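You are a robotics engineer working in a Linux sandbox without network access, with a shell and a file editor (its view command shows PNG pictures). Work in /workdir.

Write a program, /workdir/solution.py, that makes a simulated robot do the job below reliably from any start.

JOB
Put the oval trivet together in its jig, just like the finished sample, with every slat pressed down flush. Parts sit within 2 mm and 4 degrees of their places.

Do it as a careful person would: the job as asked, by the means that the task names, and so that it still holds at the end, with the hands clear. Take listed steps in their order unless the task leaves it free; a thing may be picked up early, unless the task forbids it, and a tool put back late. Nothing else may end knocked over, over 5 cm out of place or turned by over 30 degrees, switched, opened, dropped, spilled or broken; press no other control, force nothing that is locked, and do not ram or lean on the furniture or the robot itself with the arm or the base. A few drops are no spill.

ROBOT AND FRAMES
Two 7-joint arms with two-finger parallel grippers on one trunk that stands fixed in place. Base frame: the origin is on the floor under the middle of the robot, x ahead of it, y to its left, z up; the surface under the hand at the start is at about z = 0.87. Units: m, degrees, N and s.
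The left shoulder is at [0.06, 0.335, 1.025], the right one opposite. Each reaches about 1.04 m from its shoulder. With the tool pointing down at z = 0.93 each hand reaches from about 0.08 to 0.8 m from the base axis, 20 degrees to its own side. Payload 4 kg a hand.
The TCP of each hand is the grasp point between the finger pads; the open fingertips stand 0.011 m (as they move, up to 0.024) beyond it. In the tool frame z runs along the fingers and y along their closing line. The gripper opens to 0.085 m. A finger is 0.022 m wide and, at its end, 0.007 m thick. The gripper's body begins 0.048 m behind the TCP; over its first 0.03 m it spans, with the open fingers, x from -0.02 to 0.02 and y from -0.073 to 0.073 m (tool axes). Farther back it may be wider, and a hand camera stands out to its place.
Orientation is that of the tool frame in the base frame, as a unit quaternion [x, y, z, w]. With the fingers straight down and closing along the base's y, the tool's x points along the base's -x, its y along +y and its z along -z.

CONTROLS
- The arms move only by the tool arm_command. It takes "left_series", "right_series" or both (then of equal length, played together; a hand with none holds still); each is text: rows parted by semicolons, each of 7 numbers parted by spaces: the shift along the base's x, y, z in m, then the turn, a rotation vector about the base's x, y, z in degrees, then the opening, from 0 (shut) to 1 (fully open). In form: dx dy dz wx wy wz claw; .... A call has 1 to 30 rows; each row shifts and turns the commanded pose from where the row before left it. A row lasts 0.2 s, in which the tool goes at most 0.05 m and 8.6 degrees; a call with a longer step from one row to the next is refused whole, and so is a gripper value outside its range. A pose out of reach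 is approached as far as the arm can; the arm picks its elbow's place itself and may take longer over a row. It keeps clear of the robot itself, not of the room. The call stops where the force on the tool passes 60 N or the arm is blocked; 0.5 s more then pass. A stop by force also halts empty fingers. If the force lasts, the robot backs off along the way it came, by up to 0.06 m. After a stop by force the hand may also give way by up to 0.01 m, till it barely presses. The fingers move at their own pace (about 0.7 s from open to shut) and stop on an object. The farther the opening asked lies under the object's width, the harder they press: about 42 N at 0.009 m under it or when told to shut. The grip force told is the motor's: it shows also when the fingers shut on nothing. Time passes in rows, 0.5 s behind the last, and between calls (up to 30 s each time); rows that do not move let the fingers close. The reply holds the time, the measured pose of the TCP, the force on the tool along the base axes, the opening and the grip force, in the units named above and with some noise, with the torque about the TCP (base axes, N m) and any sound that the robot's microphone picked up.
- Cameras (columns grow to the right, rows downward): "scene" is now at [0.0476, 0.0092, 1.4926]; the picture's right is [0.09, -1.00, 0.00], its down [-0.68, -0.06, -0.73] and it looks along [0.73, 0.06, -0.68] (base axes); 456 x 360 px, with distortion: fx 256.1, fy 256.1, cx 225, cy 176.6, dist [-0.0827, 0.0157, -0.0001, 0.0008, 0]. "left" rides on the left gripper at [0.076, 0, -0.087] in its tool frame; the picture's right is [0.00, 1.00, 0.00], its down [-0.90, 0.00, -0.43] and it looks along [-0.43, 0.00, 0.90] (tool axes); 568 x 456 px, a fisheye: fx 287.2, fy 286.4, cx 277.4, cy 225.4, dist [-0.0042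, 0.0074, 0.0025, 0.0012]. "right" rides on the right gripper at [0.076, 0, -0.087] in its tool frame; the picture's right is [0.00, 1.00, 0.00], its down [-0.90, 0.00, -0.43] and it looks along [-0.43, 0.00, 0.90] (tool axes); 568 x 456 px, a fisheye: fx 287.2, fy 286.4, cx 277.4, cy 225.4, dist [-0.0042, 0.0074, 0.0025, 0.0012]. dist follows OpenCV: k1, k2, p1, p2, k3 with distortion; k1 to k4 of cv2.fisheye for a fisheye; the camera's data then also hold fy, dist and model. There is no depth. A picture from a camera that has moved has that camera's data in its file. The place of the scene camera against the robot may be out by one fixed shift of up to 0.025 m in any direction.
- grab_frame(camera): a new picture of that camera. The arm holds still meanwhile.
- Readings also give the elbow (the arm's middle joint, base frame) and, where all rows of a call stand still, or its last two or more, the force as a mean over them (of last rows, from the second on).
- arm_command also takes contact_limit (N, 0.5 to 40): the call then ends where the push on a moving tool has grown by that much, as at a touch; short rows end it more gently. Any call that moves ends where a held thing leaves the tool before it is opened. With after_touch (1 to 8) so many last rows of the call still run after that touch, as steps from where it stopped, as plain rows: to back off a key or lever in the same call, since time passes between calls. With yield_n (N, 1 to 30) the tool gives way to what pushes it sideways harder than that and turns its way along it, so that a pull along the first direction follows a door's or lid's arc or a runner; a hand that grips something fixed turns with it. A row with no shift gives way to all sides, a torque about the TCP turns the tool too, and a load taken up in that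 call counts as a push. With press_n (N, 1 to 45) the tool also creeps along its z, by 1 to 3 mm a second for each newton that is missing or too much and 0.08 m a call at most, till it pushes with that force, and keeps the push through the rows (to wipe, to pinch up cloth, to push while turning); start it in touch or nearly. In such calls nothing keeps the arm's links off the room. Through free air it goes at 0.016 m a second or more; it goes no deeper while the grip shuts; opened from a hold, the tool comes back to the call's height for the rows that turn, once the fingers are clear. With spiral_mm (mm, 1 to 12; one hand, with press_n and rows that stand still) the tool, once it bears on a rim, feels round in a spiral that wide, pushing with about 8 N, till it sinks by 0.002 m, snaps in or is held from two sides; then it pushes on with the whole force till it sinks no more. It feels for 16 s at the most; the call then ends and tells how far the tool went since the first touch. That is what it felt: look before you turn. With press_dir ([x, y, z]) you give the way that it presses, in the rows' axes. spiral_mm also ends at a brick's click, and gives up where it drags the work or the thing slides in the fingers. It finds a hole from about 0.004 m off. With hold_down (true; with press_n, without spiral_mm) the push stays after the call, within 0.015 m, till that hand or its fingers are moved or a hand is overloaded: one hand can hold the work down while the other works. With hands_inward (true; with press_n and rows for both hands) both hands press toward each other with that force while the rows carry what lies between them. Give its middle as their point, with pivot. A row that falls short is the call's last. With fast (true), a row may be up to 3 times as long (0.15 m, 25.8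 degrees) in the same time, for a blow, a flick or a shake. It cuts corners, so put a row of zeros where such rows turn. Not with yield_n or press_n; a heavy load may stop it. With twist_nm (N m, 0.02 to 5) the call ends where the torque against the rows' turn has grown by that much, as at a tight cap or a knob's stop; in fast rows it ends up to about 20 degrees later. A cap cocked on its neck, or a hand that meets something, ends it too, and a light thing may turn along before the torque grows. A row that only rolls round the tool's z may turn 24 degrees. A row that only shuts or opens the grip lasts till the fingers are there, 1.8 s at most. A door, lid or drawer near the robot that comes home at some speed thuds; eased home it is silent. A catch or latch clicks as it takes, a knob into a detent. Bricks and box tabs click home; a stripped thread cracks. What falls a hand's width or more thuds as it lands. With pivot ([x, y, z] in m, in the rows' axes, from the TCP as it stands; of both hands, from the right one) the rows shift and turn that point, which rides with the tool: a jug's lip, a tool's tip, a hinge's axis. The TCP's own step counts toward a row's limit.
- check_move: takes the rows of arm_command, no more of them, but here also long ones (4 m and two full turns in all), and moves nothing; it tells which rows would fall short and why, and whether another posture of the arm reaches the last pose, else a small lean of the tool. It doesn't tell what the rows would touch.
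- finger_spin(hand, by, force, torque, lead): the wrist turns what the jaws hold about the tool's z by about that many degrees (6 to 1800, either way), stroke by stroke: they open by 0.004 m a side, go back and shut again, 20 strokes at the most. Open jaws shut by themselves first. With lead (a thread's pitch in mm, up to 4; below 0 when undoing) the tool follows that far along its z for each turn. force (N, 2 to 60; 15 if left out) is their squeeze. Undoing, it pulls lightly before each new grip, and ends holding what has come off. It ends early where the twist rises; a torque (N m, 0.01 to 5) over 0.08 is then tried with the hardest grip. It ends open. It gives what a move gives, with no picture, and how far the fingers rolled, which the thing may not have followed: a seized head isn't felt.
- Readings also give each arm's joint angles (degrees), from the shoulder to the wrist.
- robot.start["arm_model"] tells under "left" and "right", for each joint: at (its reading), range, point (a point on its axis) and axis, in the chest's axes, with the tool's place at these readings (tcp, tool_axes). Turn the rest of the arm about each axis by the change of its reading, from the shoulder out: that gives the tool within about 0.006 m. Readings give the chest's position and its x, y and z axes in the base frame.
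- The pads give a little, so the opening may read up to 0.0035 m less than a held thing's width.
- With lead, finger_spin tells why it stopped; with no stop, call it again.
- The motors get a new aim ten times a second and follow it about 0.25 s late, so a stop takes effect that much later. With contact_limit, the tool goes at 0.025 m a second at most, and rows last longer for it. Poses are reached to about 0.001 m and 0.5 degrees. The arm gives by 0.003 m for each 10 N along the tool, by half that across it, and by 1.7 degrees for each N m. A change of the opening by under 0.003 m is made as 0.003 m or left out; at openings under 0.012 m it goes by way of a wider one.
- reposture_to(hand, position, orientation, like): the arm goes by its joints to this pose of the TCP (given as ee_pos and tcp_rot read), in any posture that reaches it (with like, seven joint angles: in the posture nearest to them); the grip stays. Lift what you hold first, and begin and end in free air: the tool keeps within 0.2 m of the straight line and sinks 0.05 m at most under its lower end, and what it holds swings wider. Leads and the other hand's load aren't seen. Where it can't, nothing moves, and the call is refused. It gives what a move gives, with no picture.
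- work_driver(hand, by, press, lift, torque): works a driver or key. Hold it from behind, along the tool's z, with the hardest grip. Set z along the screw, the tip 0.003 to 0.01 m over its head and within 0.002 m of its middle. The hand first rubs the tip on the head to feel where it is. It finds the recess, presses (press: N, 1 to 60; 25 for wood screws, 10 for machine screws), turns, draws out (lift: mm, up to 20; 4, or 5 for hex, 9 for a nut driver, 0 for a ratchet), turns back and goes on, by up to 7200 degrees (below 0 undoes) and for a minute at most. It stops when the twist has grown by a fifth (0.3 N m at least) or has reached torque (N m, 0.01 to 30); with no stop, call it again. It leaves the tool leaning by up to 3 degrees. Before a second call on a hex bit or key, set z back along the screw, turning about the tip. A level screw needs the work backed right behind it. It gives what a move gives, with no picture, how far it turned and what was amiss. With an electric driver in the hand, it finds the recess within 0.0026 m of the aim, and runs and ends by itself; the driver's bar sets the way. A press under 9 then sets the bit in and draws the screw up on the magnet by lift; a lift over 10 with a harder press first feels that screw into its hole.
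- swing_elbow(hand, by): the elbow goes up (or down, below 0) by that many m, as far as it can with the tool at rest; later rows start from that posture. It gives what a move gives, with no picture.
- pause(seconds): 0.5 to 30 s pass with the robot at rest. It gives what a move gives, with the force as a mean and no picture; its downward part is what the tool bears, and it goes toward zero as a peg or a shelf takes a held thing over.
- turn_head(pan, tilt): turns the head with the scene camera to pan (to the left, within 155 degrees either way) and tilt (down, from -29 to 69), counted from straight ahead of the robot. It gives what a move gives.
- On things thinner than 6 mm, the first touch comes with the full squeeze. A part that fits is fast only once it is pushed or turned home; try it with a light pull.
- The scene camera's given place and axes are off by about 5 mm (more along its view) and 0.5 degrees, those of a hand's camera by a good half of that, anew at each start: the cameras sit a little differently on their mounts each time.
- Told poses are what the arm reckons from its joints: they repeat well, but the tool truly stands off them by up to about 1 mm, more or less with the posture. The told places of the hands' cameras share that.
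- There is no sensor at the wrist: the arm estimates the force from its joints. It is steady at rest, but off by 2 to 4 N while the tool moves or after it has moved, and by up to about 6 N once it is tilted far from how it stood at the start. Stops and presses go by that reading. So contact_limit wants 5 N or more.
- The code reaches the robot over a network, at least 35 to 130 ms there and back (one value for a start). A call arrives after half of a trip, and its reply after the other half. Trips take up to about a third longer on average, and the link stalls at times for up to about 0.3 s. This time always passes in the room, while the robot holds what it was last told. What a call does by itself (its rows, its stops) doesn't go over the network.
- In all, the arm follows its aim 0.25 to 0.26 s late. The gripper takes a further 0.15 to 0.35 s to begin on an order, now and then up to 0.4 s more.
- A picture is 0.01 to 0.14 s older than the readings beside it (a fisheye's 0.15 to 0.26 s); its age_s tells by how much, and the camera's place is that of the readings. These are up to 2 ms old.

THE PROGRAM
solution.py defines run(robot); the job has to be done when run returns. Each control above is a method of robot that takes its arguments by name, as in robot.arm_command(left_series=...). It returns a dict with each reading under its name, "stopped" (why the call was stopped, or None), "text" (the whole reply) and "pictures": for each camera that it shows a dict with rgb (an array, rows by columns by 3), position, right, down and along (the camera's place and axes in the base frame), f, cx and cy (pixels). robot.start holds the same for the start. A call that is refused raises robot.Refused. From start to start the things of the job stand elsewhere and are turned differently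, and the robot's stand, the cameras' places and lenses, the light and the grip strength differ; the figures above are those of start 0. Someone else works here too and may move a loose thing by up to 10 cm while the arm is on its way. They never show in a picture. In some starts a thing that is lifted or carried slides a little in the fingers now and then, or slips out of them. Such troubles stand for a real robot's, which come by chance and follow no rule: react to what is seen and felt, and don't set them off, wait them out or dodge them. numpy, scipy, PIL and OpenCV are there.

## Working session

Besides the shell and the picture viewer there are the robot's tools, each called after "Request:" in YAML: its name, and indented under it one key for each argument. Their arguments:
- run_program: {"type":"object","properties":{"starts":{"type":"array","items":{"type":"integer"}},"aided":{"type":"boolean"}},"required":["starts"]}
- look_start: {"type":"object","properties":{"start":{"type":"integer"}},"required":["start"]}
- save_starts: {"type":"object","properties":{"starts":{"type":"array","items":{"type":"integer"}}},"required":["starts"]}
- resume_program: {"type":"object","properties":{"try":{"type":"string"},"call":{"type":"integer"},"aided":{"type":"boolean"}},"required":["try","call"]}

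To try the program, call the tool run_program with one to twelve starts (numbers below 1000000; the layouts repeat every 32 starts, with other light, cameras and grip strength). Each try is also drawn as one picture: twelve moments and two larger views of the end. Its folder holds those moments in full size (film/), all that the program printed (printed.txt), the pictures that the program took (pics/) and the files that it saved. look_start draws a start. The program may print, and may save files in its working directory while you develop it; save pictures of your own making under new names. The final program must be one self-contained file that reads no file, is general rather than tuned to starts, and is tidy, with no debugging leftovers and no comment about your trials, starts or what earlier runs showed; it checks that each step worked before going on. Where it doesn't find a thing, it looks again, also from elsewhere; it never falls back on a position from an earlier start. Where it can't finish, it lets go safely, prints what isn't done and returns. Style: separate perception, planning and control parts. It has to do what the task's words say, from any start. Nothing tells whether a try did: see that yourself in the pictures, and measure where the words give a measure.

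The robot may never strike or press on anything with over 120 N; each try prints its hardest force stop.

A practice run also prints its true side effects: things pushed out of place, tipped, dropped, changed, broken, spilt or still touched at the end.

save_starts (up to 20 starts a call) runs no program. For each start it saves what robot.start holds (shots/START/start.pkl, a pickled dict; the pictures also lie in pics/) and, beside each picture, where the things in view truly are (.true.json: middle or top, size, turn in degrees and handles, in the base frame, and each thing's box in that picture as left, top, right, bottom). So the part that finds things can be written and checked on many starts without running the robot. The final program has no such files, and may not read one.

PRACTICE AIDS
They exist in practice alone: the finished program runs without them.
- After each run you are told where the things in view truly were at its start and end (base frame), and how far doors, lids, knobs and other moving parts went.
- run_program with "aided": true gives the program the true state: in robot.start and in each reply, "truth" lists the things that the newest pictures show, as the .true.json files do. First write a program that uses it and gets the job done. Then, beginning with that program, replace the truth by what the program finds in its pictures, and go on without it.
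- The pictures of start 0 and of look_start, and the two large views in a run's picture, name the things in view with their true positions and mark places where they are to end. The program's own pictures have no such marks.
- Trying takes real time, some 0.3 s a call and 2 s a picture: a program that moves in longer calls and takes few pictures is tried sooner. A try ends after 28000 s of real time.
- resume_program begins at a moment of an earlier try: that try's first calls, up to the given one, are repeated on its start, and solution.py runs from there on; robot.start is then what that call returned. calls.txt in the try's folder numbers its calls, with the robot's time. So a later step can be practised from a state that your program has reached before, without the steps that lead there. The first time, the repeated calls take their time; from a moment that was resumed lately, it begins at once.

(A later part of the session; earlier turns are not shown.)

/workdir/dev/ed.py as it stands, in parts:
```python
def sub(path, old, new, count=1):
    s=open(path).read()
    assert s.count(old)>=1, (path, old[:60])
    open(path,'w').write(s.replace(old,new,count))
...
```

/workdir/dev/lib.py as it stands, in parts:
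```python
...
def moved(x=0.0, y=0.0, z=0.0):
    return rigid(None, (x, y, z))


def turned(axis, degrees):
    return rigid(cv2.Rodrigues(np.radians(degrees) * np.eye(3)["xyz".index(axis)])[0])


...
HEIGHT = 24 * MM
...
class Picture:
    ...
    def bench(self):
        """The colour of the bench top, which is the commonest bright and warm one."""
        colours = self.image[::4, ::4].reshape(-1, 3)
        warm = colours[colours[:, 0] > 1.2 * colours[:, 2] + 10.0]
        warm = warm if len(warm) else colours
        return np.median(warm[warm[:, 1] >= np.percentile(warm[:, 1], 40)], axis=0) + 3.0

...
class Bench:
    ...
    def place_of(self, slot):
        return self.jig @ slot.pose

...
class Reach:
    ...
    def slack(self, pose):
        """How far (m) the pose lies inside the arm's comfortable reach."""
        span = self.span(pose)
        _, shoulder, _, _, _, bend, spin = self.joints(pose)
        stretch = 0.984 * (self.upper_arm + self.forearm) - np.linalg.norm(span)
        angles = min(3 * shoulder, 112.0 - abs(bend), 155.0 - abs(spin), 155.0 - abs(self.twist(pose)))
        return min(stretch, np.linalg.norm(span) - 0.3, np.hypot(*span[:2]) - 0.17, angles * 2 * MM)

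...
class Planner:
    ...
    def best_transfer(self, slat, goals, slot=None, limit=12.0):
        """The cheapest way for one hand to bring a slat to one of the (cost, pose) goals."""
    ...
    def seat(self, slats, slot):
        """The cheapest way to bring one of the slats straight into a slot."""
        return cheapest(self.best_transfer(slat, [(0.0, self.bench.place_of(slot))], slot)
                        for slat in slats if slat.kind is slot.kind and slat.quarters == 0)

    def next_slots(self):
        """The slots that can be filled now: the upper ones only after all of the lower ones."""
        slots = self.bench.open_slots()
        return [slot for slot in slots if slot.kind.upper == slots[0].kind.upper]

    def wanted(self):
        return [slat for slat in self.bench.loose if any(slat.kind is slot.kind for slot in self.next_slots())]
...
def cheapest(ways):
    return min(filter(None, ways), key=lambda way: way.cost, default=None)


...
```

```bash
cd /workdir; cat src/g_arm.py src/e_bench.py; sed -n 165,182p src/f_planning.py
```

```text
# ======================================================================
# Control: the robot and its arms
# ======================================================================

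CAMERA_MOUNT = moved(76 * MM, 0.0, -87 * MM) @ turned("z", 90) @ turned("x", -25.5)
SAG_PER_NEWTON = 0.7 * MM


class Mishap(Exception):
    """A step did not work out."""


class Refusal(Mishap):
    """The robot would not make a move."""


class Link:
    """The robot and its newest readings."""

    def __init__(self, robot):
        self.robot, self.state = robot, dict(robot.start)

    def call(self, control, **arguments):
        try:
            reply = getattr(self.robot, control)(**arguments)
        except self.robot.Refused as refusal:
            raise Refusal(f"the robot refused a call: {refusal}") from refusal
        self.state.update(reply)
        return reply


class Arm:
    """Moves one hand and takes its pictures. All poses are in the bench's frame."""

    def __init__(self, link, hand):
        self.link, self.hand = link, hand
        self.reach = Reach(link.state, hand)
        self.base, self.mount, self.calibrated = np.eye(4), CAMERA_MOUNT, False
        self.wanted_opening, self.touch_error = FULL_OPENING, 0.0

    def reading(self, name):
        return self.link.state[f"{self.hand}_{name}"]

    opening = property(lambda self: float(self.reading("opening")))
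    load = property(lambda self: float(self.reading("ft_force")[2]))
    joints = property(lambda self: np.array(self.reading("joint angles")))

    @property
    def pose(self):
        return self.base @ rigid(Rotation.from_quat(self.reading("tcp_rot")).as_matrix(), self.reading("ee_pos"))

    def height_over(self, pose):
        """How much higher the shut fingertips are than they would be at that tool pose."""
        tip = [-FINGER_WIDTH / 2, 0.0, fingertip(0.0)]
        return (carry(self.pose, tip) - carry(pose, tip))[2] - self.touch_error

    def play(self, poses, rest, **options):
        """Sends one row for each pose and `rest` still ones; gives why the robot stopped early, if it did."""
        rows, last = [], self.pose
        for pose in poses:
            turn = Rotation.from_matrix(pose[:3, :3] @ last[:3, :3].T).as_rotvec(degrees=True)
            rows.append(np.r_[(pose[:3, 3] - last[:3, 3]) @ self.base[:3, :3], turn @ self.base[:3, :3]])
            last = pose
        rows += [np.zeros(6)] * rest
        claw = min(self.wanted_opening / FULL_OPENING, 1.0)
        for first in range(0, len(rows), 30):
            series = "; ".join(" ".join(f"{value:.5f}" for value in (*row, claw)) for row in rows[first:first + 30])
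            if stopped := self.link.call("arm_command", **{f"{self.hand}_series": series}, **options).get("stopped"):
                return stopped
        return None

    def route(self, waypoints, step=40 * MM):
        """The poses of the rows that lead through the waypoints, each with the waypoints that are then ahead."""
        last, wrist_joint = self.pose, self.joints[6]
        for index, waypoint in enumerate(waypoints):
            if apart(last, waypoint) > 1 * MM or index == len(waypoints) - 1:
                yield from ((pose, waypoints[index:]) for pose in self.reach.path(last, waypoint, step, wrist_joint))
                last, wrist_joint = waypoint, 0.0

    def follow(self, waypoints, step=40 * MM, **options):
        return self.play([pose for pose, _ in self.route(waypoints, step)], 2, **options)

    def go(self, *waypoints, step=40 * MM, within=2.5 * MM, **options):
        """Goes through the waypoints, works off what friction leaves, and checks that the tool got there."""
        target = waypoints[-1]
        for _ in range(3):
            if apart(self.pose, target) < min(within, 2.5 * MM) and len(waypoints) == 1:
                return
            if stopped := self.follow(waypoints, step, **options):
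                raise Mishap(f"the {self.hand} arm was stopped: {stopped}")
            if apart(self.pose, target) < within:
                return
            waypoints = [target]
        if apart(self.pose, target) > within + 3 * MM:
            raise Mishap(f"the {self.hand} arm fell short of its pose")

    def fly(self, *waypoints, within=5 * MM):
        """Goes a longer way through free air, in legs, because the arm's posture drifts as the tool tips."""
        ahead, untangled = waypoints, False
        for _ in range(10):
            poses, aheads = zip(*self.route(ahead))
            cut = next((row for row, pose in enumerate(poses[:-3]) if pose[:3, 2] @ poses[0][:3, 2] < 0.8), None)
            ahead = cut and aheads[cut]
            if stopped := self.play(poses[:cut], 2):
                raise Mishap(f"the {self.hand} arm was stopped: {stopped}")
            if (abs(self.joints[0]) > 120.0 or self.joints[5] < -40.0) and not untangled:
                self.follow([moved(min(0.45 - self.pose[0, 3], 0.0), 0.0, max(1.1 - self.pose[2, 3], 0.0)) @ self.pose])
                self.go_home()
                ahead, untangled = waypoints[-2:], True
            self.straighten()
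            if not ahead:
                break
        if apart(self.pose, waypoints[-1]) > within:
            self.go(waypoints[-1], within=within)

    def straighten(self):
        """Brings a wandered elbow back up, in steps so small that the tool hardly stirs."""
        pose, joints = self.pose, self.joints
        if abs(joints[2]) > 20.0 or np.abs(joints[4::2]).max() > 165.0:
            change = self.reach.joints(pose) - joints
            change[4:] *= abs(change[4]) < 100.0
            steps = 1 + int(np.abs(change).max() / 22.0)
            for step in range(steps):
                self.reposture(pose, joints + change * (step + 1) / steps)

    def go_home(self):
        """Brings the arm into the plain posture, high over the front of the bench."""
        home = home_pose(self.reach)
        if not self.reposture(home, self.reach.joints(home)):
            self.follow([home])
            self.reposture(home, self.reach.joints(home))

    def reposture(self, pose, joints):
        """Goes to a pose in the posture nearest to these joint angles; False if the robot finds no way there."""
        pose = inverse(self.base) @ pose
        try:
            reply = self.link.call("reposture_to", hand=self.hand, position=pose[:3, 3].tolist(), like=joints.tolist(),
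                                   orientation=Rotation.from_matrix(pose[:3, :3]).as_quat().tolist())
        except Refusal:
            return False
        if reply.get("stopped"):
            raise Mishap(f"the {self.hand} arm was stopped: {reply['stopped']}")
        return True

    def rise(self, height):
        """Goes straight up, and then toward the robot where the arm's reach asks for it."""
        top = raised(self.pose, height)
        self.go(raised(self.pose, min(height, 20 * MM)), self.reach.nearest(top, 1 * MM), step=16 * MM, within=6 * MM)

    def set_opening(self, opening):
        self.wanted_opening = opening
        self.play([], 3)

    def press(self, force, rows=7):
        """Presses straight down and gives way sideways, since the loaded arm would otherwise push outward."""
        self.play([], rows, press_n=force, press_dir=list(-UP), yield_n=3)

    def drag(self, shift):
        """Slides the fingertips along with a light downward push."""
        self.follow([moved(*shift) @ self.pose], 8 * MM, press_n=10, press_dir=list(-UP), contact_limit=18)

    def feel_around(self, radius):
        """Presses down in a widening spiral till the work sinks."""
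        self.play([], 7, press_n=16, press_dir=list(-self.give()), spiral_mm=radius)

    def give(self):
        """The direction in which the arm gives under an upward push."""
        return unit(UP + 0.15 * self.reach.outward(self.pose))

    def ease_off(self):
        """Takes the push off again after a press."""
        if self.load > 4.0:
            self.play([moved(*(self.give() * (self.load - 2.0) * SAG_PER_NEWTON * share)) @ self.pose
                       for share in (0.5, 1.0)], 1)

    def look(self):
        picture = Picture(self.link.call("grab_frame", camera=self.hand)["pictures"][self.hand])
        picture.tool = rigid(picture.pose[:3, :3] @ CAMERA_MOUNT[:3, :3].T, self.reading("ee_pos"))
        picture.pose = self.base @ picture.tool @ self.mount
        picture.mask_gripper(self.mount, self.opening, 4 if self.calibrated else 12)
        return picture
# ======================================================================
# Perception: what is known about the bench
# ======================================================================

class Bench:
    """The jig, the slots that are filled and the slats that lie about."""

    def __init__(self, jig):
        self.jig, self.filled, self.loose = jig, [], []
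        self.layout = jig

    assembly = property(lambda self: draw_assembly(tuple(self.filled)))

    def place_of(self, slot):
        return self.jig @ slot.pose

    def open_slots(self):
        return [slot for slot in SLOTS if slot not in self.filled]

    def missing(self):
        """The kinds of slat that are needed and have not been seen."""
        return Counter(slot.kind for slot in self.open_slots()) - Counter(slat.kind for slat in self.loose)

    def slats(self):
        return self.loose + [Slat(slot.kind, self.place_of(slot)) for slot in self.filled]

    def solids(self, but=None):
        return [(self.assembly, self.jig)] + [slat.solid for slat in self.loose if slat is not but]

    def forget(self, slat):
        self.loose = [other for other in self.loose if other is not slat]

    def has_room_for(self, slat):
        """Whether a slat could lie there: not in the finished sample, nor in the jig, nor where another one is."""
        x, y, _ = carry(inverse(self.layout), slat.pose[:3, 3])
        sunk = distance_to(JIG.boxes[:1], carry(inverse(self.jig), slat.core())) < 0.0
        return not (x > 0.17 and abs(y - 0.03) < 0.17 or sunk.mean() > 0.2 or any(map(slat.overlaps, self.slats())))

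    def slot_under(self, slat):
        """The open slot that a slat has already entered, at one end at least, if there is one."""
        for slot in self.open_slots():
            off = inverse(self.place_of(slot)) @ slat.pose
            lower_end = off[2, 3] - abs(off[2, 0]) * slot.kind.press_distance
            if (slot.kind is slat.kind and slat.quarters == 0 and abs(off[2, 1]) < 0.14 and lower_end < 10 * MM
                    and abs(off[0, 3]) < 2.5 * MM + 0.4 * abs(off[2, 0]) * HEIGHT and abs(off[1, 3]) < 2.5 * MM
                    and abs(wrap(heading(off), 180.0)) < 1.5):
                return slot
        return None

    def take_in(self, pictures, centre, thorough):
        """Checks the known slats around a place against new pictures, then looks for the missing ones."""
        for slat in list(self.loose):
            if np.linalg.norm(slat.pose[:2, 3] - centre) < SURVEY_REACH / 2:
                seen = examine(slat, pictures, self.solids(slat))
                if seen.sound:
                    slat.pose = seen.pose
                else:
                    self.forget(slat)
        if kinds := list(self.missing()):
            for slat in find_slats(pictures, centre, kinds, thorough, self.solids(), self.has_room_for):
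                if slat.kind in self.missing() and self.has_room_for(slat):
                    self.loose.append(slat)

    def confirm(self, slat, picture, lenient):
        """Refines a loose slat's pose from a close picture; False if the slat is not there."""
        prior = np.abs(np.kron(np.eye(2), turned("x", 90 * slat.quarters)[:3, :3])) @ spread((3, 3, 0.3), (0.3, 0.2, 2))
        fit = fit_shape(slat.kind.shape, slat.pose, [picture], prior, self.solids(slat), (6, 5, 4, 3, 2, 2))
        there = fit.samples > 25 and fit.support > (0.45 if lenient else 0.6) and (lenient or fit.detail > 0.4)
        if there:
            slat.pose = fit.pose
        return there

    def sight_jig(self, picture, held):
        """The jig's pose as this picture has it, or None if it is not where it was."""
        others = self.solids()[1:] + held
        fit = fit_shape(self.assembly, self.jig, [picture], spread((3, 3, 0.7), (0.1, 0.1, 1)), others, (8, 6, 4, 3, 2))
        if fit.support < 0.6 or fit.samples < 40:
            return None
        if apart(level_jig(fit.pose), self.jig) > 2 * MM:
            self.jig = level_jig(fit.pose)
        return fit.pose

    def shows_seated(self, slot, pictures):
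        """Whether the pictures show the slot's slat in its place."""
        rest = draw_assembly(tuple(other for other in self.filled if other is not slot))
        place = self.place_of(slot)
        fit = fit_shape(slot.kind.shape, place, pictures, spread(2, 1), [(rest, self.jig)])
        off = fit.pose[:3, 3] - place[:3, 3]
        return fit.support + fit.detail > 0.95 and np.hypot(*off[:2]) < 3 * MM and abs(off[2]) < 5 * MM


def sight_held(kind, expected, picture):
    """The pose of the slat between the fingers, which may have slid in them; None if it is not clear."""
    firm = fit_shape(kind.shape, expected, [picture], spread((1.5, 1, 0.4), (0.3, 0.25, 0.7)))
    if firm.support > 0.7 and firm.detail > 0.6:
        return firm.pose
    starts = [expected @ moved(x * MM, 0.0, z * MM) @ turned("y", pitch)
              for x, z, pitch in product((-8, 0, 8), (0, -5), (-5, 0, 5))]
    slid = max((fit_shape(kind.shape, start, [picture], spread((5, 1, 4), (0.3, 4, 0.7)), searches=(8, 6, 4, 3, 2, 2))
                for start in starts), key=lambda fit: fit.support + 0.5 * fit.detail)
    best = slid if slid.support + 0.5 * slid.detail > firm.support + 0.5 * firm.detail + 0.12 else firm
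    return best.pose if best.support > 0.55 else None


class Transfer(NamedTuple):
    """A pick, and where the frame of its grip is to end: in a slot, or on the table if `slot` is None."""
    cost: float
    pick: Pick
    goal: np.ndarray
    slot: Slot


class Handover(NamedTuple):
    """Where the giving hand brings the frame of its grip, and the `turn` from that frame to the taker's."""
    cost: float
    frame: np.ndarray
    taker: str
    turn: np.ndarray
    grip: Grip
```

```bash
cd /workdir; cat src/_head.py src/b_parts.py; cat dev/p5.py dev/p1.py dev/trace.py dev/ed.py; cat build.sh
```

```text
"""Puts the oval trivet together in its jig."""

from collections import Counter
from functools import cached_property, lru_cache
from itertools import chain, product
from typing import NamedTuple

import cv2
import numpy as np
from scipy.optimize import least_squares
from scipy.spatial.transform import Rotation
# ======================================================================
# The parts: drawings of the slats, the jig and the gripper
# ======================================================================

TABLE_Z = 0.870
BOARD_Z = 0.879
RIB_HEIGHT = 6 * MM
PLATE_Z = 0.890
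PLATE_SIZE = (220 * MM, 286 * MM, 20 * MM)
POCKET = dict(side_gap=0.5 * MM, end_gap=0.85 * MM, side=5 * MM, end=6.2 * MM, reach=10 * MM,
              height=10.5 * MM, radius=2.4 * MM, plate_radius=0.8 * MM)
PITCH = 34 * MM
WIDTH = 12 * MM
HEIGHT = 24 * MM
NOTCH = 12.9 * MM
CHAMFER = 1.5 * MM


def cross_section(quarters):
    """A slat's width and height after so many quarter turns about its length."""
    return (HEIGHT, WIDTH) if quarters % 2 else (WIDTH, HEIGHT)


class Shape:
    """A solid made of boxes, with sample points along its edges.

    Each sample has a tangent, the normals and widths of the two faces that meet in it, and
    the radius to which its edge is rounded.
    """

    def __init__(self):
        self.boxes = np.zeros((0, 2, 3))
        self.rounding = np.zeros(0)
        self.samples = np.zeros((0, 15))

    points = property(lambda self: self.samples[:, 0:3])
    tangents = property(lambda self: self.samples[:, 3:6])
    normals = property(lambda self: self.samples[:, 6:12].reshape(-1, 2, 3))
    widths = property(lambda self: self.samples[:, 12:14])
    radii = property(lambda self: self.samples[:, 14])

    def add_box(self, low, high, radius=0.0):
        self.boxes = np.concatenate([self.boxes, [np.sort([low, high], axis=0)]])
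        self.rounding = np.append(self.rounding, radius)

    def add_edge(self, start, end, normals, widths, spacing, radius=0.0):
        start, end = np.array(start, float), np.array(end, float)
        count = max(1, int(round(np.linalg.norm(end - start) / spacing)))
        points = start + (np.arange(count)[:, None] + 0.5) / count * (end - start)
        rest = np.r_[unit(end - start), np.ravel(normals), widths, radius]
        self.samples = np.vstack([self.samples, np.hstack([points, np.tile(rest, (count, 1))])])

    def add_rounded_block(self, low, high, radius, spacing):
        """A block with rounded edges that stands on something: only its top edges are sampled."""
        self.add_box(low, high, radius)
        core = grown(self.boxes[-1:], -radius)[0]
        for across, side in product((0, 1), (0, 1)):
            start, end = core[0].copy(), core[1].copy()
            start[across] = end[across] = core[side, across]
            start[2] = end[2]
            outward = np.eye(3)[across] * (2 * side - 1)
            self.add_edge(start, end, [UP, outward], [1.0, 1.0], spacing, radius)

    def add_shape(self, other, pose):
        """Takes in another shape that stands square to this one."""
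        samples = other.samples.copy()
        samples[:, :12] = (samples[:, :12].reshape(-1, 3) @ pose[:3, :3].T).reshape(-1, 12)
        samples[:, :3] += pose[:3, 3]
        self.samples = np.vstack([self.samples, samples])
        self.boxes = np.concatenate([self.boxes, np.sort(carry(pose, other.boxes), axis=1)])
        self.rounding = np.append(self.rounding, other.rounding)


class Kind:
    """One kind of slat. In its own frame x runs along it and z is up in the finished trivet.

    It is pressed down `press_distance` from its middle: near its ends, but not beyond what it rests on.
    """

    def __init__(self, name, length, notches, upper, tint):
        self.name, self.length, self.upper, self.tint = name, length, upper, np.array(tint)
        self.notches = PITCH * (np.arange(notches) - (notches - 1) / 2)
        cuts = (self.notches[:, None] + [-NOTCH / 2, NOTCH / 2]).ravel()
        self.teeth = np.r_[-length / 2, cuts, length / 2].reshape(-1, 2)
        self.block = np.array([[-0.5], [0.5]]) * [length, WIDTH, HEIGHT]
        self.press_distance = self.notches[-1] if upper else self.teeth[-2].mean()
        self.shape = self._draw()

    def _draw(self):
        shape, half = Shape(), self.length / 2
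        tip = -HEIGHT / 2 if self.upper else HEIGHT / 2
        lip = tip - np.sign(tip) * CHAMFER
        shape.add_box([-half, -WIDTH / 2, -tip], [half, WIDTH / 2, 0.0])
        outline = [(-half, 0.0, -tip)]
        for start, end in self.teeth:
            first, last = start + CHAMFER * (start > -half), end - CHAMFER * (end < half)
            shape.add_box([start, -WIDTH / 2, -tip], [end, WIDTH / 2, lip])
            shape.add_box([first, -WIDTH / 2, -tip], [last, WIDTH / 2, tip])
            outline += [(start, 0.0, 0.0), (start, 0.0, tip), (end, 0.0, tip), (end, 0.0, 0.0)]
        outline = np.array(outline[:1] + outline[2:-1] + [(half, 0.0, -tip)])
        sides = np.roll(outline, -1, axis=0) - outline
        lengths = np.linalg.norm(sides, axis=1)
        outward = unit(np.cross(sides, [0.0, np.sign(tip), 0.0]))
        across = np.array([0.0, WIDTH / 2, 0.0])
        for k, corner in enumerate(outline):
            at_mouth = corner[2] == tip and abs(corner[0]) < half
            middle = np.r_[corner[:2], lip] if at_mouth else corner
            shape.add_edge(middle - 0.75 * across, middle + 0.75 * across, [outward[k - 1], outward[k]],
                           [lengths[k - 1], lengths[k]], 2 * MM)
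            inset = CHAMFER * unit(sides[k])
            for side in (-across, across):
                shape.add_edge(corner + side + inset, corner + side + sides[k] - inset,
                               [outward[k], unit(side)], [WIDTH, HEIGHT / 2], 3 * MM)
        return shape


# Each wood against the bench top, in logarithms: brightness, red over green, blue over green.
TINTS = dict(maple=(0.09, -0.04, 0.0), purpleheart=(-0.54, 0.16, 0.34), walnut=(-0.58, 0.11, 0.03),
             cherry=(-0.39, 0.21, -0.09), padauk=(-0.63, 0.42, 0.01))
TINT_SPREAD = np.array([0.16, 0.04, 0.04])

SHORT_MAPLE = Kind("short maple", 176 * MM, 5, False, TINTS["maple"])
LONG_MAPLE = Kind("long maple", 244 * MM, 7, False, TINTS["maple"])
PURPLEHEART = Kind("purpleheart", 262 * MM, 7, False, TINTS["purpleheart"])
SHORT_WALNUT = Kind("short walnut", 104 * MM, 3, True, TINTS["walnut"])
CHERRY = Kind("cherry", 168 * MM, 5, True, TINTS["cherry"])
LONG_WALNUT = Kind("long walnut", 184 * MM, 5, True, TINTS["walnut"])
PADAUK = Kind("padauk", 190 * MM, 5, True, TINTS["padauk"])
LOWER_ROW = (SHORT_MAPLE, LONG_MAPLE, PURPLEHEART, LONG_MAPLE, SHORT_MAPLE)
UPPER_ROW = (SHORT_WALNUT, CHERRY, LONG_WALNUT, PADAUK, LONG_WALNUT, CHERRY, SHORT_WALNUT)
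KINDS = tuple(dict.fromkeys(LOWER_ROW + UPPER_ROW))
LONGEST = max(kind.length for kind in KINDS)


def draw_jig(pocket):
    """The jig: its origin is the middle of the plate's top, its lower slats run along y."""
    shape = Shape()
    half = np.array(PLATE_SIZE) * [0.5, 0.5, 1.0]
    shape.add_rounded_block(-half, half * [1, 1, 0], pocket["plate_radius"], 6 * MM)
    inner = WIDTH / 2 + pocket["side_gap"]
    outer = inner + pocket["side"]
    for (row, kind), end in product(enumerate(LOWER_ROW), (-1, 1)):
        x = (row - 2) * PITCH
        mouth, stop = kind.length / 2 - pocket["reach"], kind.length / 2 + pocket["end_gap"]
        back = stop + pocket["end"]
        for x0, x1, y0 in ((-outer, outer, stop), (-outer, -inner, mouth), (inner, outer, mouth)):
            shape.add_rounded_block([x + x0, end * y0, 0.0], [x + x1, end * back, pocket["height"]],
                                    pocket["radius"], 2 * MM)
    return shape


JIG = draw_jig(POCKET)


class Slot:
    """A slat's place in the jig's frame."""

    def __init__(self, kind, pose):
        self.kind, self.pose = kind, pose


LOWER_SLOTS = [Slot(LOWER_ROW[row], moved((row - 2) * PITCH, 0.0, HEIGHT / 2) @ turned("z", -90))
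               for row in (4, 3, 2, 1, 0)]
UPPER_SLOTS = [Slot(UPPER_ROW[row], moved(0.0, (row - 3) * PITCH, HEIGHT / 2)) for row in (3, 2, 4, 1, 5, 0, 6)]
SLOTS = LOWER_SLOTS + UPPER_SLOTS


@lru_cache(None)
def draw_assembly(filled):
    """The jig with slats in the given slots."""
    shape = Shape()
    shape.add_shape(JIG, np.eye(4))
    for slot in filled:
        shape.add_shape(slot.kind.shape, slot.pose)
    return shape


FULL_OPENING = 85 * MM
FINGER_WIDTH = 22 * MM


def fingertip(opening):
    """How far the fingertips stand beyond the TCP."""
    return 24 * MM - 13 * MM * (max(opening - 10 * MM, 0.0) / (75 * MM)) ** 2


def gripper_hulls(opening):
    """Corner points, in the tool frame, of convex solids that together cover the gripper."""
    tip, pad = fingertip(opening) / MM, opening / 2 / MM
    outlines = [(11, [(pad, tip), (pad + 7, tip), (pad + 15, tip - 14), (pad + 15, tip - 40), (pad, tip - 40)]),
                (14, [(pad + 2, tip - 37), (pad + 30, tip - 37), (75, -72), (70, -90), (30, -90)]),
                (19, [(pad + 1, tip - 42), (pad + 14, tip - 42), (22, -85), (6, -85)]),
                (37, [(0, -66), (22, -66), (40, -80), (40, -95), (0, -95)])]
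    return [np.array([(end * half, side * y, z) for y, z in outline for end in (-1, 1)]) * MM
            for (half, outline), side in product(outlines, (-1, 1))]
from p1 import *
st=pickle.load(open('/workdir/shots/0/start.pkl','rb')); R={h:Reach(st,h) for h in ('right','left')}
for jx in (.66,.71,.72):
 for jy in (-.1,-.05,0,.05,.1):
  b=Bench(moved(jx,jy,PLATE_Z)); pl=Planner(b,R); out=[]
  for roll in (0,3,5,7):
    best=(99,)
    for grip,hand,flip in product(grips_for(SHORT_MAPLE,0,True),R,FLIPS):
        goal=b.place_of(SLOTS[0]); goal=moved(*goal[:3,3])@turned('y',-roll)@rigid(goal[:3,:3])@flip
        c=grip.cost+pl.strain(hand,goal@grip.tool,15*MM)
        if c<best[0]: best=(c,hand[0],grip.tooth*1000,grip.lean,R[hand].slack(goal@grip.tool)*1000,*R[hand].joints(goal@grip.tool)[4:6])
    out.append('c%.1f %s t%d l%d s%.0f J%.0f,%.0f'%best if best[0]<99 else 'none')
  print(jx,jy,' | '.join(out))
from viz import *
from truth import things
import time
KN={k.name:k for k in KINDS}
def scene(n):
    st=pickle.load(open(f'/workdir/shots/{n}/start.pkl','rb')); T=things(n)
    j=[t for t in T if t['name']=='trivet jig']
    if j: c=j[0]['centre']
    else:
        u=[t['centre'] for t in T if 'padauk' in t['name']][0]; c=(round((u[0]-0.01)/0.05)*0.05+0.01,round((u[1]+0.305)/0.05)*0.05)
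    b=Bench(moved(c[0],c[1],PLATE_Z))
    b.loose=[Slat(KN[t['name'][:-12]],moved(*t['centre'])@turned('z',t['yaw'])) for t in T if 'slat' in t['name']]
    return b,Planner(b,{h:Reach(st,h) for h in ('right','left')})
def desc(t,pl):
    p=t.pick; r=pl.reaches[p.hand]
    return '%s%s/%s t%d l%d r%d o%d c%.1f'%(''.join(w[0] for w in p.slat.kind.name.split()),'' if t.slot else '*',p.hand[0],p.grip.tooth*1000,p.grip.lean,p.roll,p.opening*1000,t.cost)
if __name__=='__main__':
  for n in map(int,sys.argv[1:]):
    b,pl=scene(n); t0=time.time(); out=[]
    print(n,b.jig[:2,3],len(b.loose),end=' ')
    while b.open_slots() and len(out)<20:
        t=pl.next_move()
        if t is None: out.append('NONE'); break
        b.forget(t.pick.slat)
        if t.slot:
            b.filled.append(t.slot); P=pl.presses(t.pick.hand,t.slot,t.goal@t.pick.grip.tool); sl=min(pl.reaches[t.pick.hand].slack(raised(q,0.025)) for q in P)
            if sl<0.004: out.append('PRESS%.0f'%(sl*1000))
        else: b.loose.append(Slat(t.pick.slat.kind,t.goal))
        if t.cost>1.3: out.append(desc(t,pl))
    print('%.1fs'%(time.time()-t0),' | '.join(out))
# ---- development tracer (not part of the final program)
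import pickle, builtins
FORCE=0.0
TILTS=False
np.set_printoptions(precision=1,suppress=True,linewidth=170,floatmode='fixed')
def pv(T): v=to_vector(T); return np.r_[v[:3]*1000,np.degrees(v[3:])]
class D: rep=0; troubles=0; drop=None; job=None; lines=[]; pics=[]; calls=0; goal=None; fits=[]
def tr(*a):
    D.lines.append('%d %.0fs '%(D.calls,D.link.state.get('clock',0))+' '.join(str(x) for x in a))
    open('trace.txt','a').write(D.lines[-1]+'\n')
def print(*a):
    tr('>>',*a); D.troubles+='Trouble' in str(a[0])
    if 'slat is in' not in str(a[0]) and 'forced' not in str(a[0]): builtins.print('%d'%D.calls,*[str(x)[:90] for x in a])
def wrap_(cls,name):
    def deco(f):
        g=getattr(cls,name); setattr(cls,name,lambda self,*a,**k: f(g,self,*a,**k))
    return deco
@wrap_(Link,'call')
def _(g,self,control,**k):
    if D.calls>1600 or D.troubles>24: builtins.print('CAP'); raise SystemExit
    if D.drop is not None and control=='arm_command' and D.job.hold and D.drop[0]==D.phase:
        key=D.job.hold.arm.hand+'_series'; rows=k[key].split('; '); n=int(D.drop[1]*(len(rows)-2)); D.drop=None
        k[key]='; '.join(r if i<n else r.rsplit(' ',1)[0]+' 0.5' for i,r in enumerate(rows)); g(self,control,**k); D.calls+=1; tr('   FORCED DROP',D.phase,n,len(rows))
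        D.job.hold.arm.set_opening(0.0); raise Mishap('forced drop')
    D.link=self; D.calls+=1; self.state['truth']=None; r=g(self,control,**k)
    snd=[l[:120] for l in r.get('text','').split('\n') if any(w in l for w in ('sound','heard','thud','click'))]
    if control=='reposture_to': D.rep+=1
    for h in ('left','right'):
        if h+'_joint angles' in r and (h+'_series' in k or k.get('hand')==h):
            q=np.array(r[h+'_joint angles']); e=np.array(r[h+'_elbow'])
            if abs(q[[0,2,4,6]]).max()>170 or q[5]<-40 or abs(q[5])>116 or (abs(e[1])>0.5 and e[0]<0.26): tr('  POSTURE',h,q.round(),e*1000)
    if snd: tr('   SOUND',snd)
    if r.get('stopped') and 'sank' not in r['stopped']: tr('   STOP',r['stopped'][:200])
    return r
@wrap_(Job,'__init__')
def _(g,self,robot): g(self,robot); D.job=self; D.link=self.arms['left'].link
@wrap_(Arm,'look')
def _(g,self):
    p=g(self); h=D.job.hold; b=D.job.bench
    D.pics.append(dict(call=D.calls,hand=self.hand,pose=p.pose,mount=self.mount,op=self.opening,truth=self.link.state.get('truth'),
        held=(h.kind.name,h.pose) if h else None,jig=b.jig if b else None,filled=[SLOTS.index(s) for s in b.filled] if b else [],loose=[(s.kind.name,s.pose) for s in b.loose] if b else []))
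    pickle.dump(D.pics,open('log.pkl','wb')); return p
_fit=fit_shape
def fit_shape(*a,**k):
    f=_fit(*a,**k); D.fits.append(f); D.fits=D.fits[-30:]; return f
def fs(f): return '(%.2f %.2f %d)'%(f.support,f.detail,f.samples)
def truth_of(kind,pose):
    T=[t for t in D.link.state.get('truth') or [] if t['name'].startswith(kind.name)]
    if not T: return ''
    t=min(T,key=lambda t:np.linalg.norm(t['centre']-pose[:3,3])); return 'true-est %s'%((t['centre']-pose[:3,3])@pose[:3,:3]*1000)
@wrap_(Job,'set_up')
def _(g,self,attempt):
    g(self,attempt); tr('touch',[round(a.touch_error*1000,1) for a in self.arms.values()],'jig',pv(self.bench.jig),*[pv(a.mount@inverse(CAMERA_MOUNT)) for a in self.arms.values()])
@wrap_(Bench,'take_in')
def _(g,self,pictures,centre,thorough):
    old=list(self.loose); g(self,pictures,centre,thorough)
    tr('survey',centre*1000,thorough,'gone',[s.kind.name for s in old if s not in self.loose],'new',['%s %s h%.0f q%d'%(s.kind.name,(s.pose[:3,3]*1000).round(),heading(s.pose),s.quarters) for s in self.loose if s not in old],'missing',[k.name for k in self.missing()])
@wrap_(Job,'carry_out')
def _(g,self,t):
    p=t.pick; D.goal=t.goal
    tr('==',p.slat.kind.name,p.hand,'tooth %.0f lean %d'%(p.grip.tooth*1000,p.grip.lean),'roll',p.roll,'op %.0f'%(p.opening*1000),'cost %.1f'%t.cost,'from',p.slat.pose[:3,3]*1000,'to',SLOTS.index(t.slot) if t.slot else t.goal[:3,3]*1000); return g(self,t)
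@wrap_(Bench,'confirm')
def _(g,self,slat,picture,lenient):
    o=slat.pose; r=g(self,slat,picture,lenient); tr('  confirm',r,fs(D.fits[-1]),pv(inverse(o)@D.fits[-1].pose),truth_of(slat.kind,slat.pose)); return r
_held=sight_held
def sight_held(kind,expected,picture):
    D.fits=[]; r=_held(kind,expected,picture)
    tr('  held',fs(D.fits[0]),'WIDE' if len(D.fits)>1 else '',None if r is None else pv(inverse(expected)@r),truth_of(kind,expected if r is None else r)); return r
@wrap_(Bench,'sight_jig')
def _(g,self,picture,held):
    o=self.jig; r=g(self,picture,held); tr('  jig ',fs(D.fits[-1]),pv(inverse(o)@D.fits[-1].pose)); return r
def tilts():
    if not TILTS or len(D.job.bench.filled)<5: return ''
    row=['.']*5
    for t in D.link.robot.grab_frame(camera='scene').get('truth') or []:
        d=np.array(t['centre'])-D.job.bench.jig[:3,3]
        if 'slat' in t['name'] and abs(d[2]-.012)<.003 and abs(d[1])<.004 and abs(wrap(t['yaw'],180))>80: row[int(round(d[0]/.034))+2]=str(t['tilt'])
        if 'slat' in t['name'] and abs(d[0])<.004 and abs(wrap(t['yaw'],180))<8 and 0.0128<d[2]<.04: row.append(' u%.0f/%d'%(d[2]*1000-12,t['tilt']))
    D.calls+=1
    return ''.join(row)
def after_press(self,tag):
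    h=D.job.hold; t=[l.split(':')[-1] for l in self.link.state['text'].split('\n') if 'since the first' in l]
    tr('   press',tag,pv(inverse(D.goal)@h.pose)[[0,1,2,4,5]] if h else '%.1f'%((carry(self.pose,[-FINGER_WIDTH/2,0,fingertip(0)])[2]-self.touch_error-PLATE_Z-HEIGHT)*1000),'F',np.array(self.reading('ft_force')),tilts())
@wrap_(Arm,'press')
def _(g,self,force,**k): g(self,force,**k); after_press(self,'%d:'%force)
@wrap_(Arm,'feel_around')
def _(g,self,r): g(self,r); after_press(self,'S%d:'%r)
@wrap_(Job,'line_up')
def _(g,self,slot,flip,height,within):
    D.goal=g(self,slot,flip,height,within); tr('  lined',pv(inverse(raised(D.goal,height))@self.hold.pose)); return D.goal
@wrap_(Job,'check_trivet')
def _(g,self): tr('== check'); r=g(self); tr('  checked',r); return r
@wrap_(Planner,'handover')
def _(g,self,*a):
    r=g(self,*a); tr('  handover',r and ('%.1f'%r.cost,pv(r.frame),r.taker,'%.0f'%(r.grip.tooth*1000))); return r
@wrap_(Arm,'go')
def _(g,self,*w,**k):
    try: g(self,*w,**k)
    except Mishap as e:
        if 'short' in str(e): tr('  SHORT',pv(w[-1])[:3],pv(inverse(w[-1])@self.pose),'slack %.0f'%(self.reach.slack(w[-1])*1000),self.reading('joint angles'))
        raise
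@wrap_(Arm,'go_home')
def _(g,self):
    if D.calls>3: tr('  HOME',self.hand,self.joints.round())
    g(self)
@wrap_(Job,'drag')
def _(g,self,d): tr('== DRAG',d.slat.kind.name,d.hand,d.shift*1000,'%.1f'%d.cost); g(self,d)
@wrap_(Bench,'shows_seated')
def _(g,self,slot,pictures):
    r=g(self,slot,pictures); tr('  seated',SLOTS.index(slot),r,fs(D.fits[-1]),pv(inverse(self.place_of(slot))@D.fits[-1].pose)[:3]); return r
D.phase=None
@wrap_(Job,'pick')
def _(g,self,p):
    D.drop=(D.rng.choice(['rise','carry']),D.rng.uniform(0.1,1)) if D.rng.uniform()<D.p else None
    D.phase='rise'; o=Arm.rise
    D.phase=None
    def rise(arm,h): D.phase='rise'; o(arm,h)
    Arm.rise=rise
    try: g(self,p)
    finally: Arm.rise=o; D.phase=None
@wrap_(Job,'carry_to')
def _(g,self,f):
    D.phase='carry'
    try: g(self,f)
    finally: D.phase=None
@wrap_(Hold,'check')
def _(g,self):
    if not self.is_firm(): tr('  opening',self.arm.opening)
    g(self)
_run=run
def run(robot):
    key=round(float(robot.start['left_ee_pos'][0]),3),round(float(robot.start['right_ee_pos'][1]),3)
    D.rng=np.random.default_rng(int(robot.start['pictures']['scene']['rgb'].sum())); D.p=FORCE; builtins.print('key',key,D.p)
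    try: _run(robot)
    except SystemExit: pass
    T={}; builtins.print('repostures',D.rep)
    for c in ('scene','left','right'):
        for t in robot.grab_frame(camera=c).get('truth') or []:
            if 'slat' in t['name']: T[tuple(t['centre'])]=t
    if T and D.job.bench: builtins.print('tops',sorted(round(t['foot_top_z'][1]*1000-914) for t in T.values()),'tilts',sorted(t['tilt'] for t in T.values()))
def sub(path, old, new, count=1):
    s=open(path).read()
    assert s.count(old)>=1, (path, old[:60])
    open(path,'w').write(s.replace(old,new,count))
def between(path, a, b, new):
    s=open(path).read(); i=s.index(a); j=s.index(b,i) if b else len(s)
    open(path,'w').write(s[:i]+new+s[j:])
A,B,C,Dd,E,F,G,H=['/workdir/src/'+n for n in 'a_geometry.py b_parts.py c_fitting.py d_finding.py e_bench.py f_planning.py g_arm.py h_job.py'.split()]
T='/workdir/dev/trace.py'
#!/bin/bash
# usage: build.sh [extra files...]   -> solution.py (and dev/lib.py without extras)
cd /workdir
{ cat src/_head.py; for f in src/[a-z]_*.py; do echo; echo; cat $f; done; } > dev/lib.py
{ cat dev/lib.py; for f in "$@"; do echo; echo; cat $f; done; } > solution.py
```

```bash
cd /workdir; for s in 26 28; do echo == $s; ls runs/025_start$s; cat runs/025_start$s/printed.txt; wc -l runs/025_start$s/calls.txt; done; cat dev/ev.sh dev/show.sh
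```

```text
== 26
calls.txt
film
film.png
pics
printed.txt
solution.py
The long maple slat is in (1 of 12).
The purpleheart slat is in (2 of 12).
The long maple slat is in (3 of 12).
The short maple slat is in (4 of 12).
Trouble: the long walnut slat is not between the fingers.
Not done. These slats are not in the jig: short maple, padauk, long walnut, long walnut, cherry, cherry, short walnut, short walnut.
973 runs/025_start26/calls.txt
== 28
calls.txt
film
film.png
pics
printed.txt
solution.py
The long maple slat is in (1 of 12).
The purpleheart slat is in (2 of 12).
The long maple slat is in (3 of 12).
The short maple slat is in (4 of 12).
Not done. These slats are not in the jig: short maple, padauk, long walnut, long walnut, cherry, cherry, short walnut, short walnut.
913 runs/025_start28/calls.txt
#!/bin/bash
# ev.sh run from to : events only
awk -v a=$2 -v b=$3 '$1>=a && $1<=b' /workdir/runs/$1/trace.txt | grep -E "survey|Trouble|==|SHORT|FORCED|confirm|handover|HOME|opening|WIDE|seated . False${4:+|$4}" | grep -v "forced drop" | cut -d' ' -f1,3- | sed -E "s/; the commanded.*//; s/ (True|False) gone \[\]//; s/missing \[\]//; s/the force on the tool changed by as much as was asked/CONTACT/; s/arm was stopped: stopped//; s/\.0\b//g; s/array//; s/ +/ /g; s/\[ /[/g; s/tooth/t/; s/lean/l/; s/roll/r/; s/cost/c/; s/>> Trouble: the/!!/" | cut -c1-175
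#!/bin/bash
# compact trace: show.sh run_dir [pattern to drop]
grep -vE "${2:-jig  |confirm True|slat is in|held \(|as much as was asked}" /workdir/runs/$1/trace.txt | sed -e 's/ F \[[^]]*\]//; s/; the commanded pose.*//; s/stopped in row//; s/Trouble: the .* arm was stopped.*//; s/press/p/; s/cost/c/; s/tooth/t/; s/lean/l/; s/roll/r/; s/\[ */[/g' | cut -d' ' -f1,3- | tr -s ' ' | awk '{c=$1; $1=""} /^ ==/{printf "\n%s",c} {printf "%s;", substr($0,1,170)}'; echo
```

Request:
save_starts:
  starts: [16,17,18,19,20,21,22,23,24,25,26,27,28,29,30,31]

```text
shots/16: start.pkl, pics/000_scene.true.json, pics/000_right.true.json, pics/000_left.true.json
shots/17: start.pkl, pics/000_scene.true.json, pics/000_right.true.json, pics/000_left.true.json
shots/18: start.pkl, pics/000_scene.true.json, pics/000_right.true.json, pics/000_left.true.json
shots/19: start.pkl, pics/000_scene.true.json, pics/000_right.true.json, pics/000_left.true.json
shots/20: start.pkl, pics/000_scene.true.json, pics/000_right.true.json, pics/000_left.true.json
shots/21: start.pkl, pics/000_scene.true.json, pics/000_right.true.json, pics/000_left.true.json
shots/22: start.pkl, pics/000_scene.true.json, pics/000_right.true.json, pics/000_left.true.json
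shots/23: start.pkl, pics/000_scene.true.json, pics/000_right.true.json, pics/000_left.true.json
shots/24: start.pkl, pics/000_scene.true.json, pics/000_right.true.json, pics/000_left.true.json
shots/25: start.pkl, pics/000_scene.true.json, pics/000_right.true.json, pics/000_left.true.json
shots/26: start.pkl, pics/000_scene.true.json, pics/000_right.true.json, pics/000_left.true.json
shots/27: start.pkl, pics/000_scene.true.json, pics/000_right.true.json, pics/000_left.true.json
shots/28: start.pkl, pics/000_scene.true.json, pics/000_right.true.json, pics/000_left.true.json
shots/29: start.pkl, pics/000_scene.true.json, pics/000_right.true.json, pics/000_left.true.json
shots/30: start.pkl, pics/000_scene.true.json, pics/000_right.true.json, pics/000_left.true.json
shots/31: start.pkl, pics/000_scene.true.json, pics/000_right.true.json, pics/000_left.true.json
```

```bash
cd /workdir; cat src/a_geometry.py; sed -n 1,75p src/d_finding.py; cat dev/truth.py; nproc; uptime
```

```text
# ======================================================================
# Geometry
# ======================================================================

MM = 1e-3
UP = np.array([0.0, 0.0, 1.0])


def rigid(rotation=None, shift=(0.0, 0.0, 0.0)):
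    """A pose as a 4 x 4 matrix."""
    pose = np.eye(4)
    if rotation is not None:
        pose[:3, :3] = rotation
    pose[:3, 3] = shift
    return pose


def moved(x=0.0, y=0.0, z=0.0):
    return rigid(None, (x, y, z))


def turned(axis, degrees):
    return rigid(cv2.Rodrigues(np.radians(degrees) * np.eye(3)["xyz".index(axis)])[0])


def inverse(pose):
    return rigid(pose[:3, :3].T, -pose[:3, :3].T @ pose[:3, 3])


def carry(pose, points):
    return np.asarray(points) @ pose[:3, :3].T + pose[:3, 3]


def from_vector(vector):
    """The pose of a shift (m) followed by a rotation vector (rad)."""
    return rigid(Rotation.from_rotvec(vector[3:]).as_matrix(), vector[:3])


def to_vector(pose):
    return np.r_[pose[:3, 3], Rotation.from_matrix(pose[:3, :3]).as_rotvec()]


def spread(millimetres, degrees):
    """Six standard deviations of a pose, in m and rad."""
    return np.r_[np.broadcast_to(millimetres, 3) * MM, np.radians(np.broadcast_to(degrees, 3))]


def apart(pose, other):
    """How far two poses differ (m), a turn counting as the way of a point 0.08 m from its axis."""
    change = to_vector(inverse(pose) @ other)
    return float(np.linalg.norm(change[:3]) + 0.08 * np.linalg.norm(change[3:]))


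def heading(pose):
    """The direction of a pose's x axis on the table, in degrees."""
    return float(np.degrees(np.arctan2(pose[1, 0], pose[0, 0])))


def wrap(degrees, period=360.0):
    return (degrees + period / 2) % period - period / 2


def corner_angle(side, other_side, opposite):
    """The angle of a triangle between two of its sides, in degrees."""
    cosine = (side ** 2 + other_side ** 2 - opposite ** 2) / (2 * side * other_side)
    return np.degrees(np.arccos(np.clip(cosine, -1, 1)))


def unit(vectors):
    return vectors / np.maximum(np.linalg.norm(vectors, axis=-1, keepdims=True), 1e-12)


def corners(box):
    return np.array(list(product(*np.asarray(box).T)))


def hidden_by(boxes, eye, points):
    """Which points lie behind one of the upright boxes, as seen from the eye."""
    ray = points - eye
    ray = np.where(np.abs(ray) < 1e-9, 1e-9, ray)[:, None, :]
    low, high = (boxes[:, 0] - eye) / ray, (boxes[:, 1] - eye) / ray
    enter = np.minimum(low, high).max(axis=2)
    leave = np.maximum(low, high).min(axis=2)
    return ((enter < leave) & (enter < 1.0) & (leave > 0.0)).any(axis=1)


def grown(boxes, margin):
    return boxes + np.array([-1.0, 1.0])[:, None] * np.reshape(margin, (-1, 1, 1))


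def distance_to(boxes, points):
    """Each point's distance from the nearest of the boxes, below zero inside."""
    out = np.maximum(boxes[:, 0] - points[:, None], points[:, None] - boxes[:, 1])
    return (np.linalg.norm(np.maximum(out, 0), axis=2) + np.minimum(out.max(axis=2), 0)).min(axis=1)
# ======================================================================
# Perception: finding the jig and the slats
# ======================================================================

USUAL_TOPS = (BOARD_Z + HEIGHT,)
ALL_TOPS = (TABLE_Z + WIDTH, PLATE_Z + 2 * MM, PLATE_Z + 13 * MM, PLATE_Z + HEIGHT, PLATE_Z + HEIGHT + WIDTH,
            PLATE_Z + 2 * HEIGHT)
SURVEY_REACH = 0.3


class Ground:
    """A square grid of cells on a level plane, onto which pictures are laid."""

    def __init__(self, centre, reach, cell):
        self.centre, self.cell = np.array(centre[:2], float), cell
        self.half = int(round(reach / cell))
        steps = np.arange(-self.half, self.half + 1) * cell
        self.points = self.centre + np.stack(np.meshgrid(steps, steps), axis=-1)

    def lay(self, picture, height):
        """The picture's colours in the cells, and which cells it shows."""
        pixels = picture.project(np.dstack([self.points, np.full(self.points.shape[:2], height)]))
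        return picture.colours(pixels), picture.shows(pixels)

    def cut(self, layer, centre, direction, size):
        """A piece of a layer, `size` cells long and wide, whose rows run in the given direction."""
        axes = turned("z", direction)[:2, :2]
        origin = (np.asarray(centre) - self.centre) / self.cell + self.half - axes @ (np.array(size) - 1) / 2
        return cv2.warpAffine(layer, np.column_stack([axes, origin]), size,
                              flags=cv2.INTER_LINEAR | cv2.WARP_INVERSE_MAP)

    def place(self, piece, centre, direction, row, column):
        """Where a cell of such a piece lies."""
        cells = np.array([column, row]) - (np.array(piece.shape[1::-1]) - 1) / 2
        return np.asarray(centre) + turned("z", direction)[:2, :2] @ cells * self.cell


def level_jig(pose):
    """The jig flat on the table, with its x axis pointing away from the robot."""
    return moved(pose[0, 3], pose[1, 3], PLATE_Z) @ turned("z", wrap(heading(pose), 180.0))


def find_jig(pictures, shape):
    """The jig's pose: a blue rectangle of its size whose edges fit the drawing `shape`."""
    ground = Ground((0.62, 0.0), 0.5, 4 * MM)
    blue = np.zeros(ground.points.shape[:2], np.float32)
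    seen = np.zeros_like(blue)
    for picture in pictures:
        colours, shown = ground.lay(picture, PLATE_Z)
        blue += shown * np.clip((colours[..., 2] - colours[..., 0]) / (colours.sum(axis=2) + 40.0), -0.2, 0.05)
        seen += shown
    blue = np.where(seen > 0, blue / np.maximum(seen, 1), -0.08).astype(np.float32)
    inner = np.rint(np.array(PLATE_SIZE[:2]) / ground.cell).astype(int) // 2 * 2 + 1
    ring = np.prod(inner + 8) - np.prod(inner)
    guesses = []
    for direction in range(-90, 90, 3):
        piece = ground.cut(blue, ground.centre, direction, blue.shape)
        inside, around = (cv2.boxFilter(piece, -1, tuple(size), normalize=False) for size in (inner, inner + 8))
        score = inside / np.prod(inner) - (around - inside) / ring
        row, column = np.unravel_index(np.argmax(score), score.shape)
        guesses.append((score[row, column], direction, ground.place(piece, ground.centre, direction, row, column)))
    for _, direction, place in sorted(guesses, key=lambda guess: -guess[0])[:4]:
        guess = moved(*place, PLATE_Z) @ turned("z", direction)
        fits = [fit_shape(shape, guess, [picture], spread((8, 8, 3), (0.4, 0.4, 3)), searches=WIDE_SEARCH)
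                for picture in pictures]
        best = max(fits, key=lambda fit: fit.support * min(fit.samples, 150))
        if best.support > 0.55 and best.samples > 80:
            return level_jig(best.pose)
    return None


def calibrate(pictures, jig, mount):
    """A hand camera's true mount and the jig's pose as that arm reckons it, from views of the jig."""
    views = []
    for picture in pictures:
import json,glob,numpy as np
def things(n):
    out={}
    for f in sorted(glob.glob(f'/workdir/shots/{n}/pics/*.true.json')):
        for t in json.load(open(f))['things']: out[(t['name'],tuple(t['centre']))]=t
    return list(out.values())
2
 10:40:34 up 1 day,  1:07,  0 users,  load average: 0.12, 0.04, 0.01
```

```bash
cd /workdir; cp -r src /tmp/src_before_roll; cd dev; python3 - <<'E'
from ed import *
sub(F,'''        """The cheapest way to bring one of the slats straight into a slot."""
        return cheapest(self.best_transfer(slat, [(0.0, self.bench.place_of(slot))], slot)
                        for slat in slats if slat.kind is slot.kind and slat.quarters == 0)
''','''        """The cheapest way to bring one of the slats straight into a slot.

        The pockets let a lower slat go in tipped a little toward the robot, which spares the arm some reach.
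        """
        foot = self.bench.place_of(slot) @ moved(z=-HEIGHT / 2)
        goals = [(roll / 3, foot @ turned("x", roll) @ moved(z=HEIGHT / 2))
                 for roll in ((0,) if slot.kind.upper else (0, 3, 5, 7))]
        return cheapest(self.best_transfer(slat, goals, slot)
                        for slat in slats if slat.kind is slot.kind and slat.quarters == 0)
''')
s=open('p1.py').read()
s=s.replace("return '%s%s/%s t%d l%d r%d o%d c%.1f'%(","return '%s%s/%s t%d l%d r%d o%d c%.1f%s'%(").replace("p.opening*1000,t.cost)","p.opening*1000,t.cost,' TIP%.0f s%.0f'%(np.degrees(np.arccos(t.goal[2,2])),1000*r.slack(t.goal@p.grip.tool)) if t.slot and t.goal[2,2]<.9999 else '')")
s=s.replace("if t.cost>1.3:","if t.cost>2.0 or t.goal[2,2]<.9999:")
open('p1.py','w').write(s)
E
cd ..; ./build.sh; cd dev; python3 p1.py $(seq 0 31)
```

```text
0 [0.66 0.05] 12 0.6s 
1 [0.61 0.05] 12 0.6s 
2 [0.66 0.1 ] 12 0.7s 
3 [ 0.56 -0.1 ] 12 0.6s 
4 [ 0.66 -0.05] 12 3.1s sm/l t-17 l25 r12 o26 c2.9
5 [ 0.61 -0.05] 12 0.5s 
6 [0.61 0.1 ] 12 0.6s 
7 [ 0.61 -0.05] 12 1.0s 
8 [0.56 0.  ] 12 0.6s 
9 [0.66 0.  ] 12 0.8s 
10 [0.66 0.05] 12 1.2s lm/l t17 l15 r-12 o26 c2.1
11 [ 0.61 -0.05] 12 0.7s 
12 [ 0.71 -0.05] 12 1.9s sm/r t-17 l58 r0 o26 c3.8 TIP3 s9
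13 [0.61 0.  ] 12 0.5s 
14 [0.66 0.05] 12 0.8s 
15 [0.66 0.  ] 12 0.9s 
16 [0.71 0.  ] 12 2.1s sm/l t-17 l52 r0 o26 c3.1 TIP3 s7 | lm/l t17 l25 r18 o26 c2.2
17 [0.66 0.1 ] 12 0.6s 
18 [0.61 0.  ] 12 0.6s 
19 [0.61 0.  ] 12 8.8s 
20 [0.61 0.05] 12 2.5s 
21 [0.66 0.  ] 12 0.7s 
22 [ 0.61 -0.1 ] 12 0.6s 
23 [0.56 0.05] 12 0.6s 
24 [0.61 0.  ] 12 0.6s 
25 [ 0.61 -0.05] 12 0.6s 
26 [0.71 0.05] 12 1.8s sm/l t-17 l45 r0 o26 c3.0 TIP3 s4
27 [0.61 0.05] 12 0.6s 
28 [ 0.71 -0.1 ] 12 2.3s sm/r t-17 l35 r0 o26 c3.3 TIP5 s9
29 [0.61 0.  ] 12 0.5s 
30 [ 0.56 -0.1 ] 12 0.6s 
31 [0.66 0.05] 12 0.6s 
```

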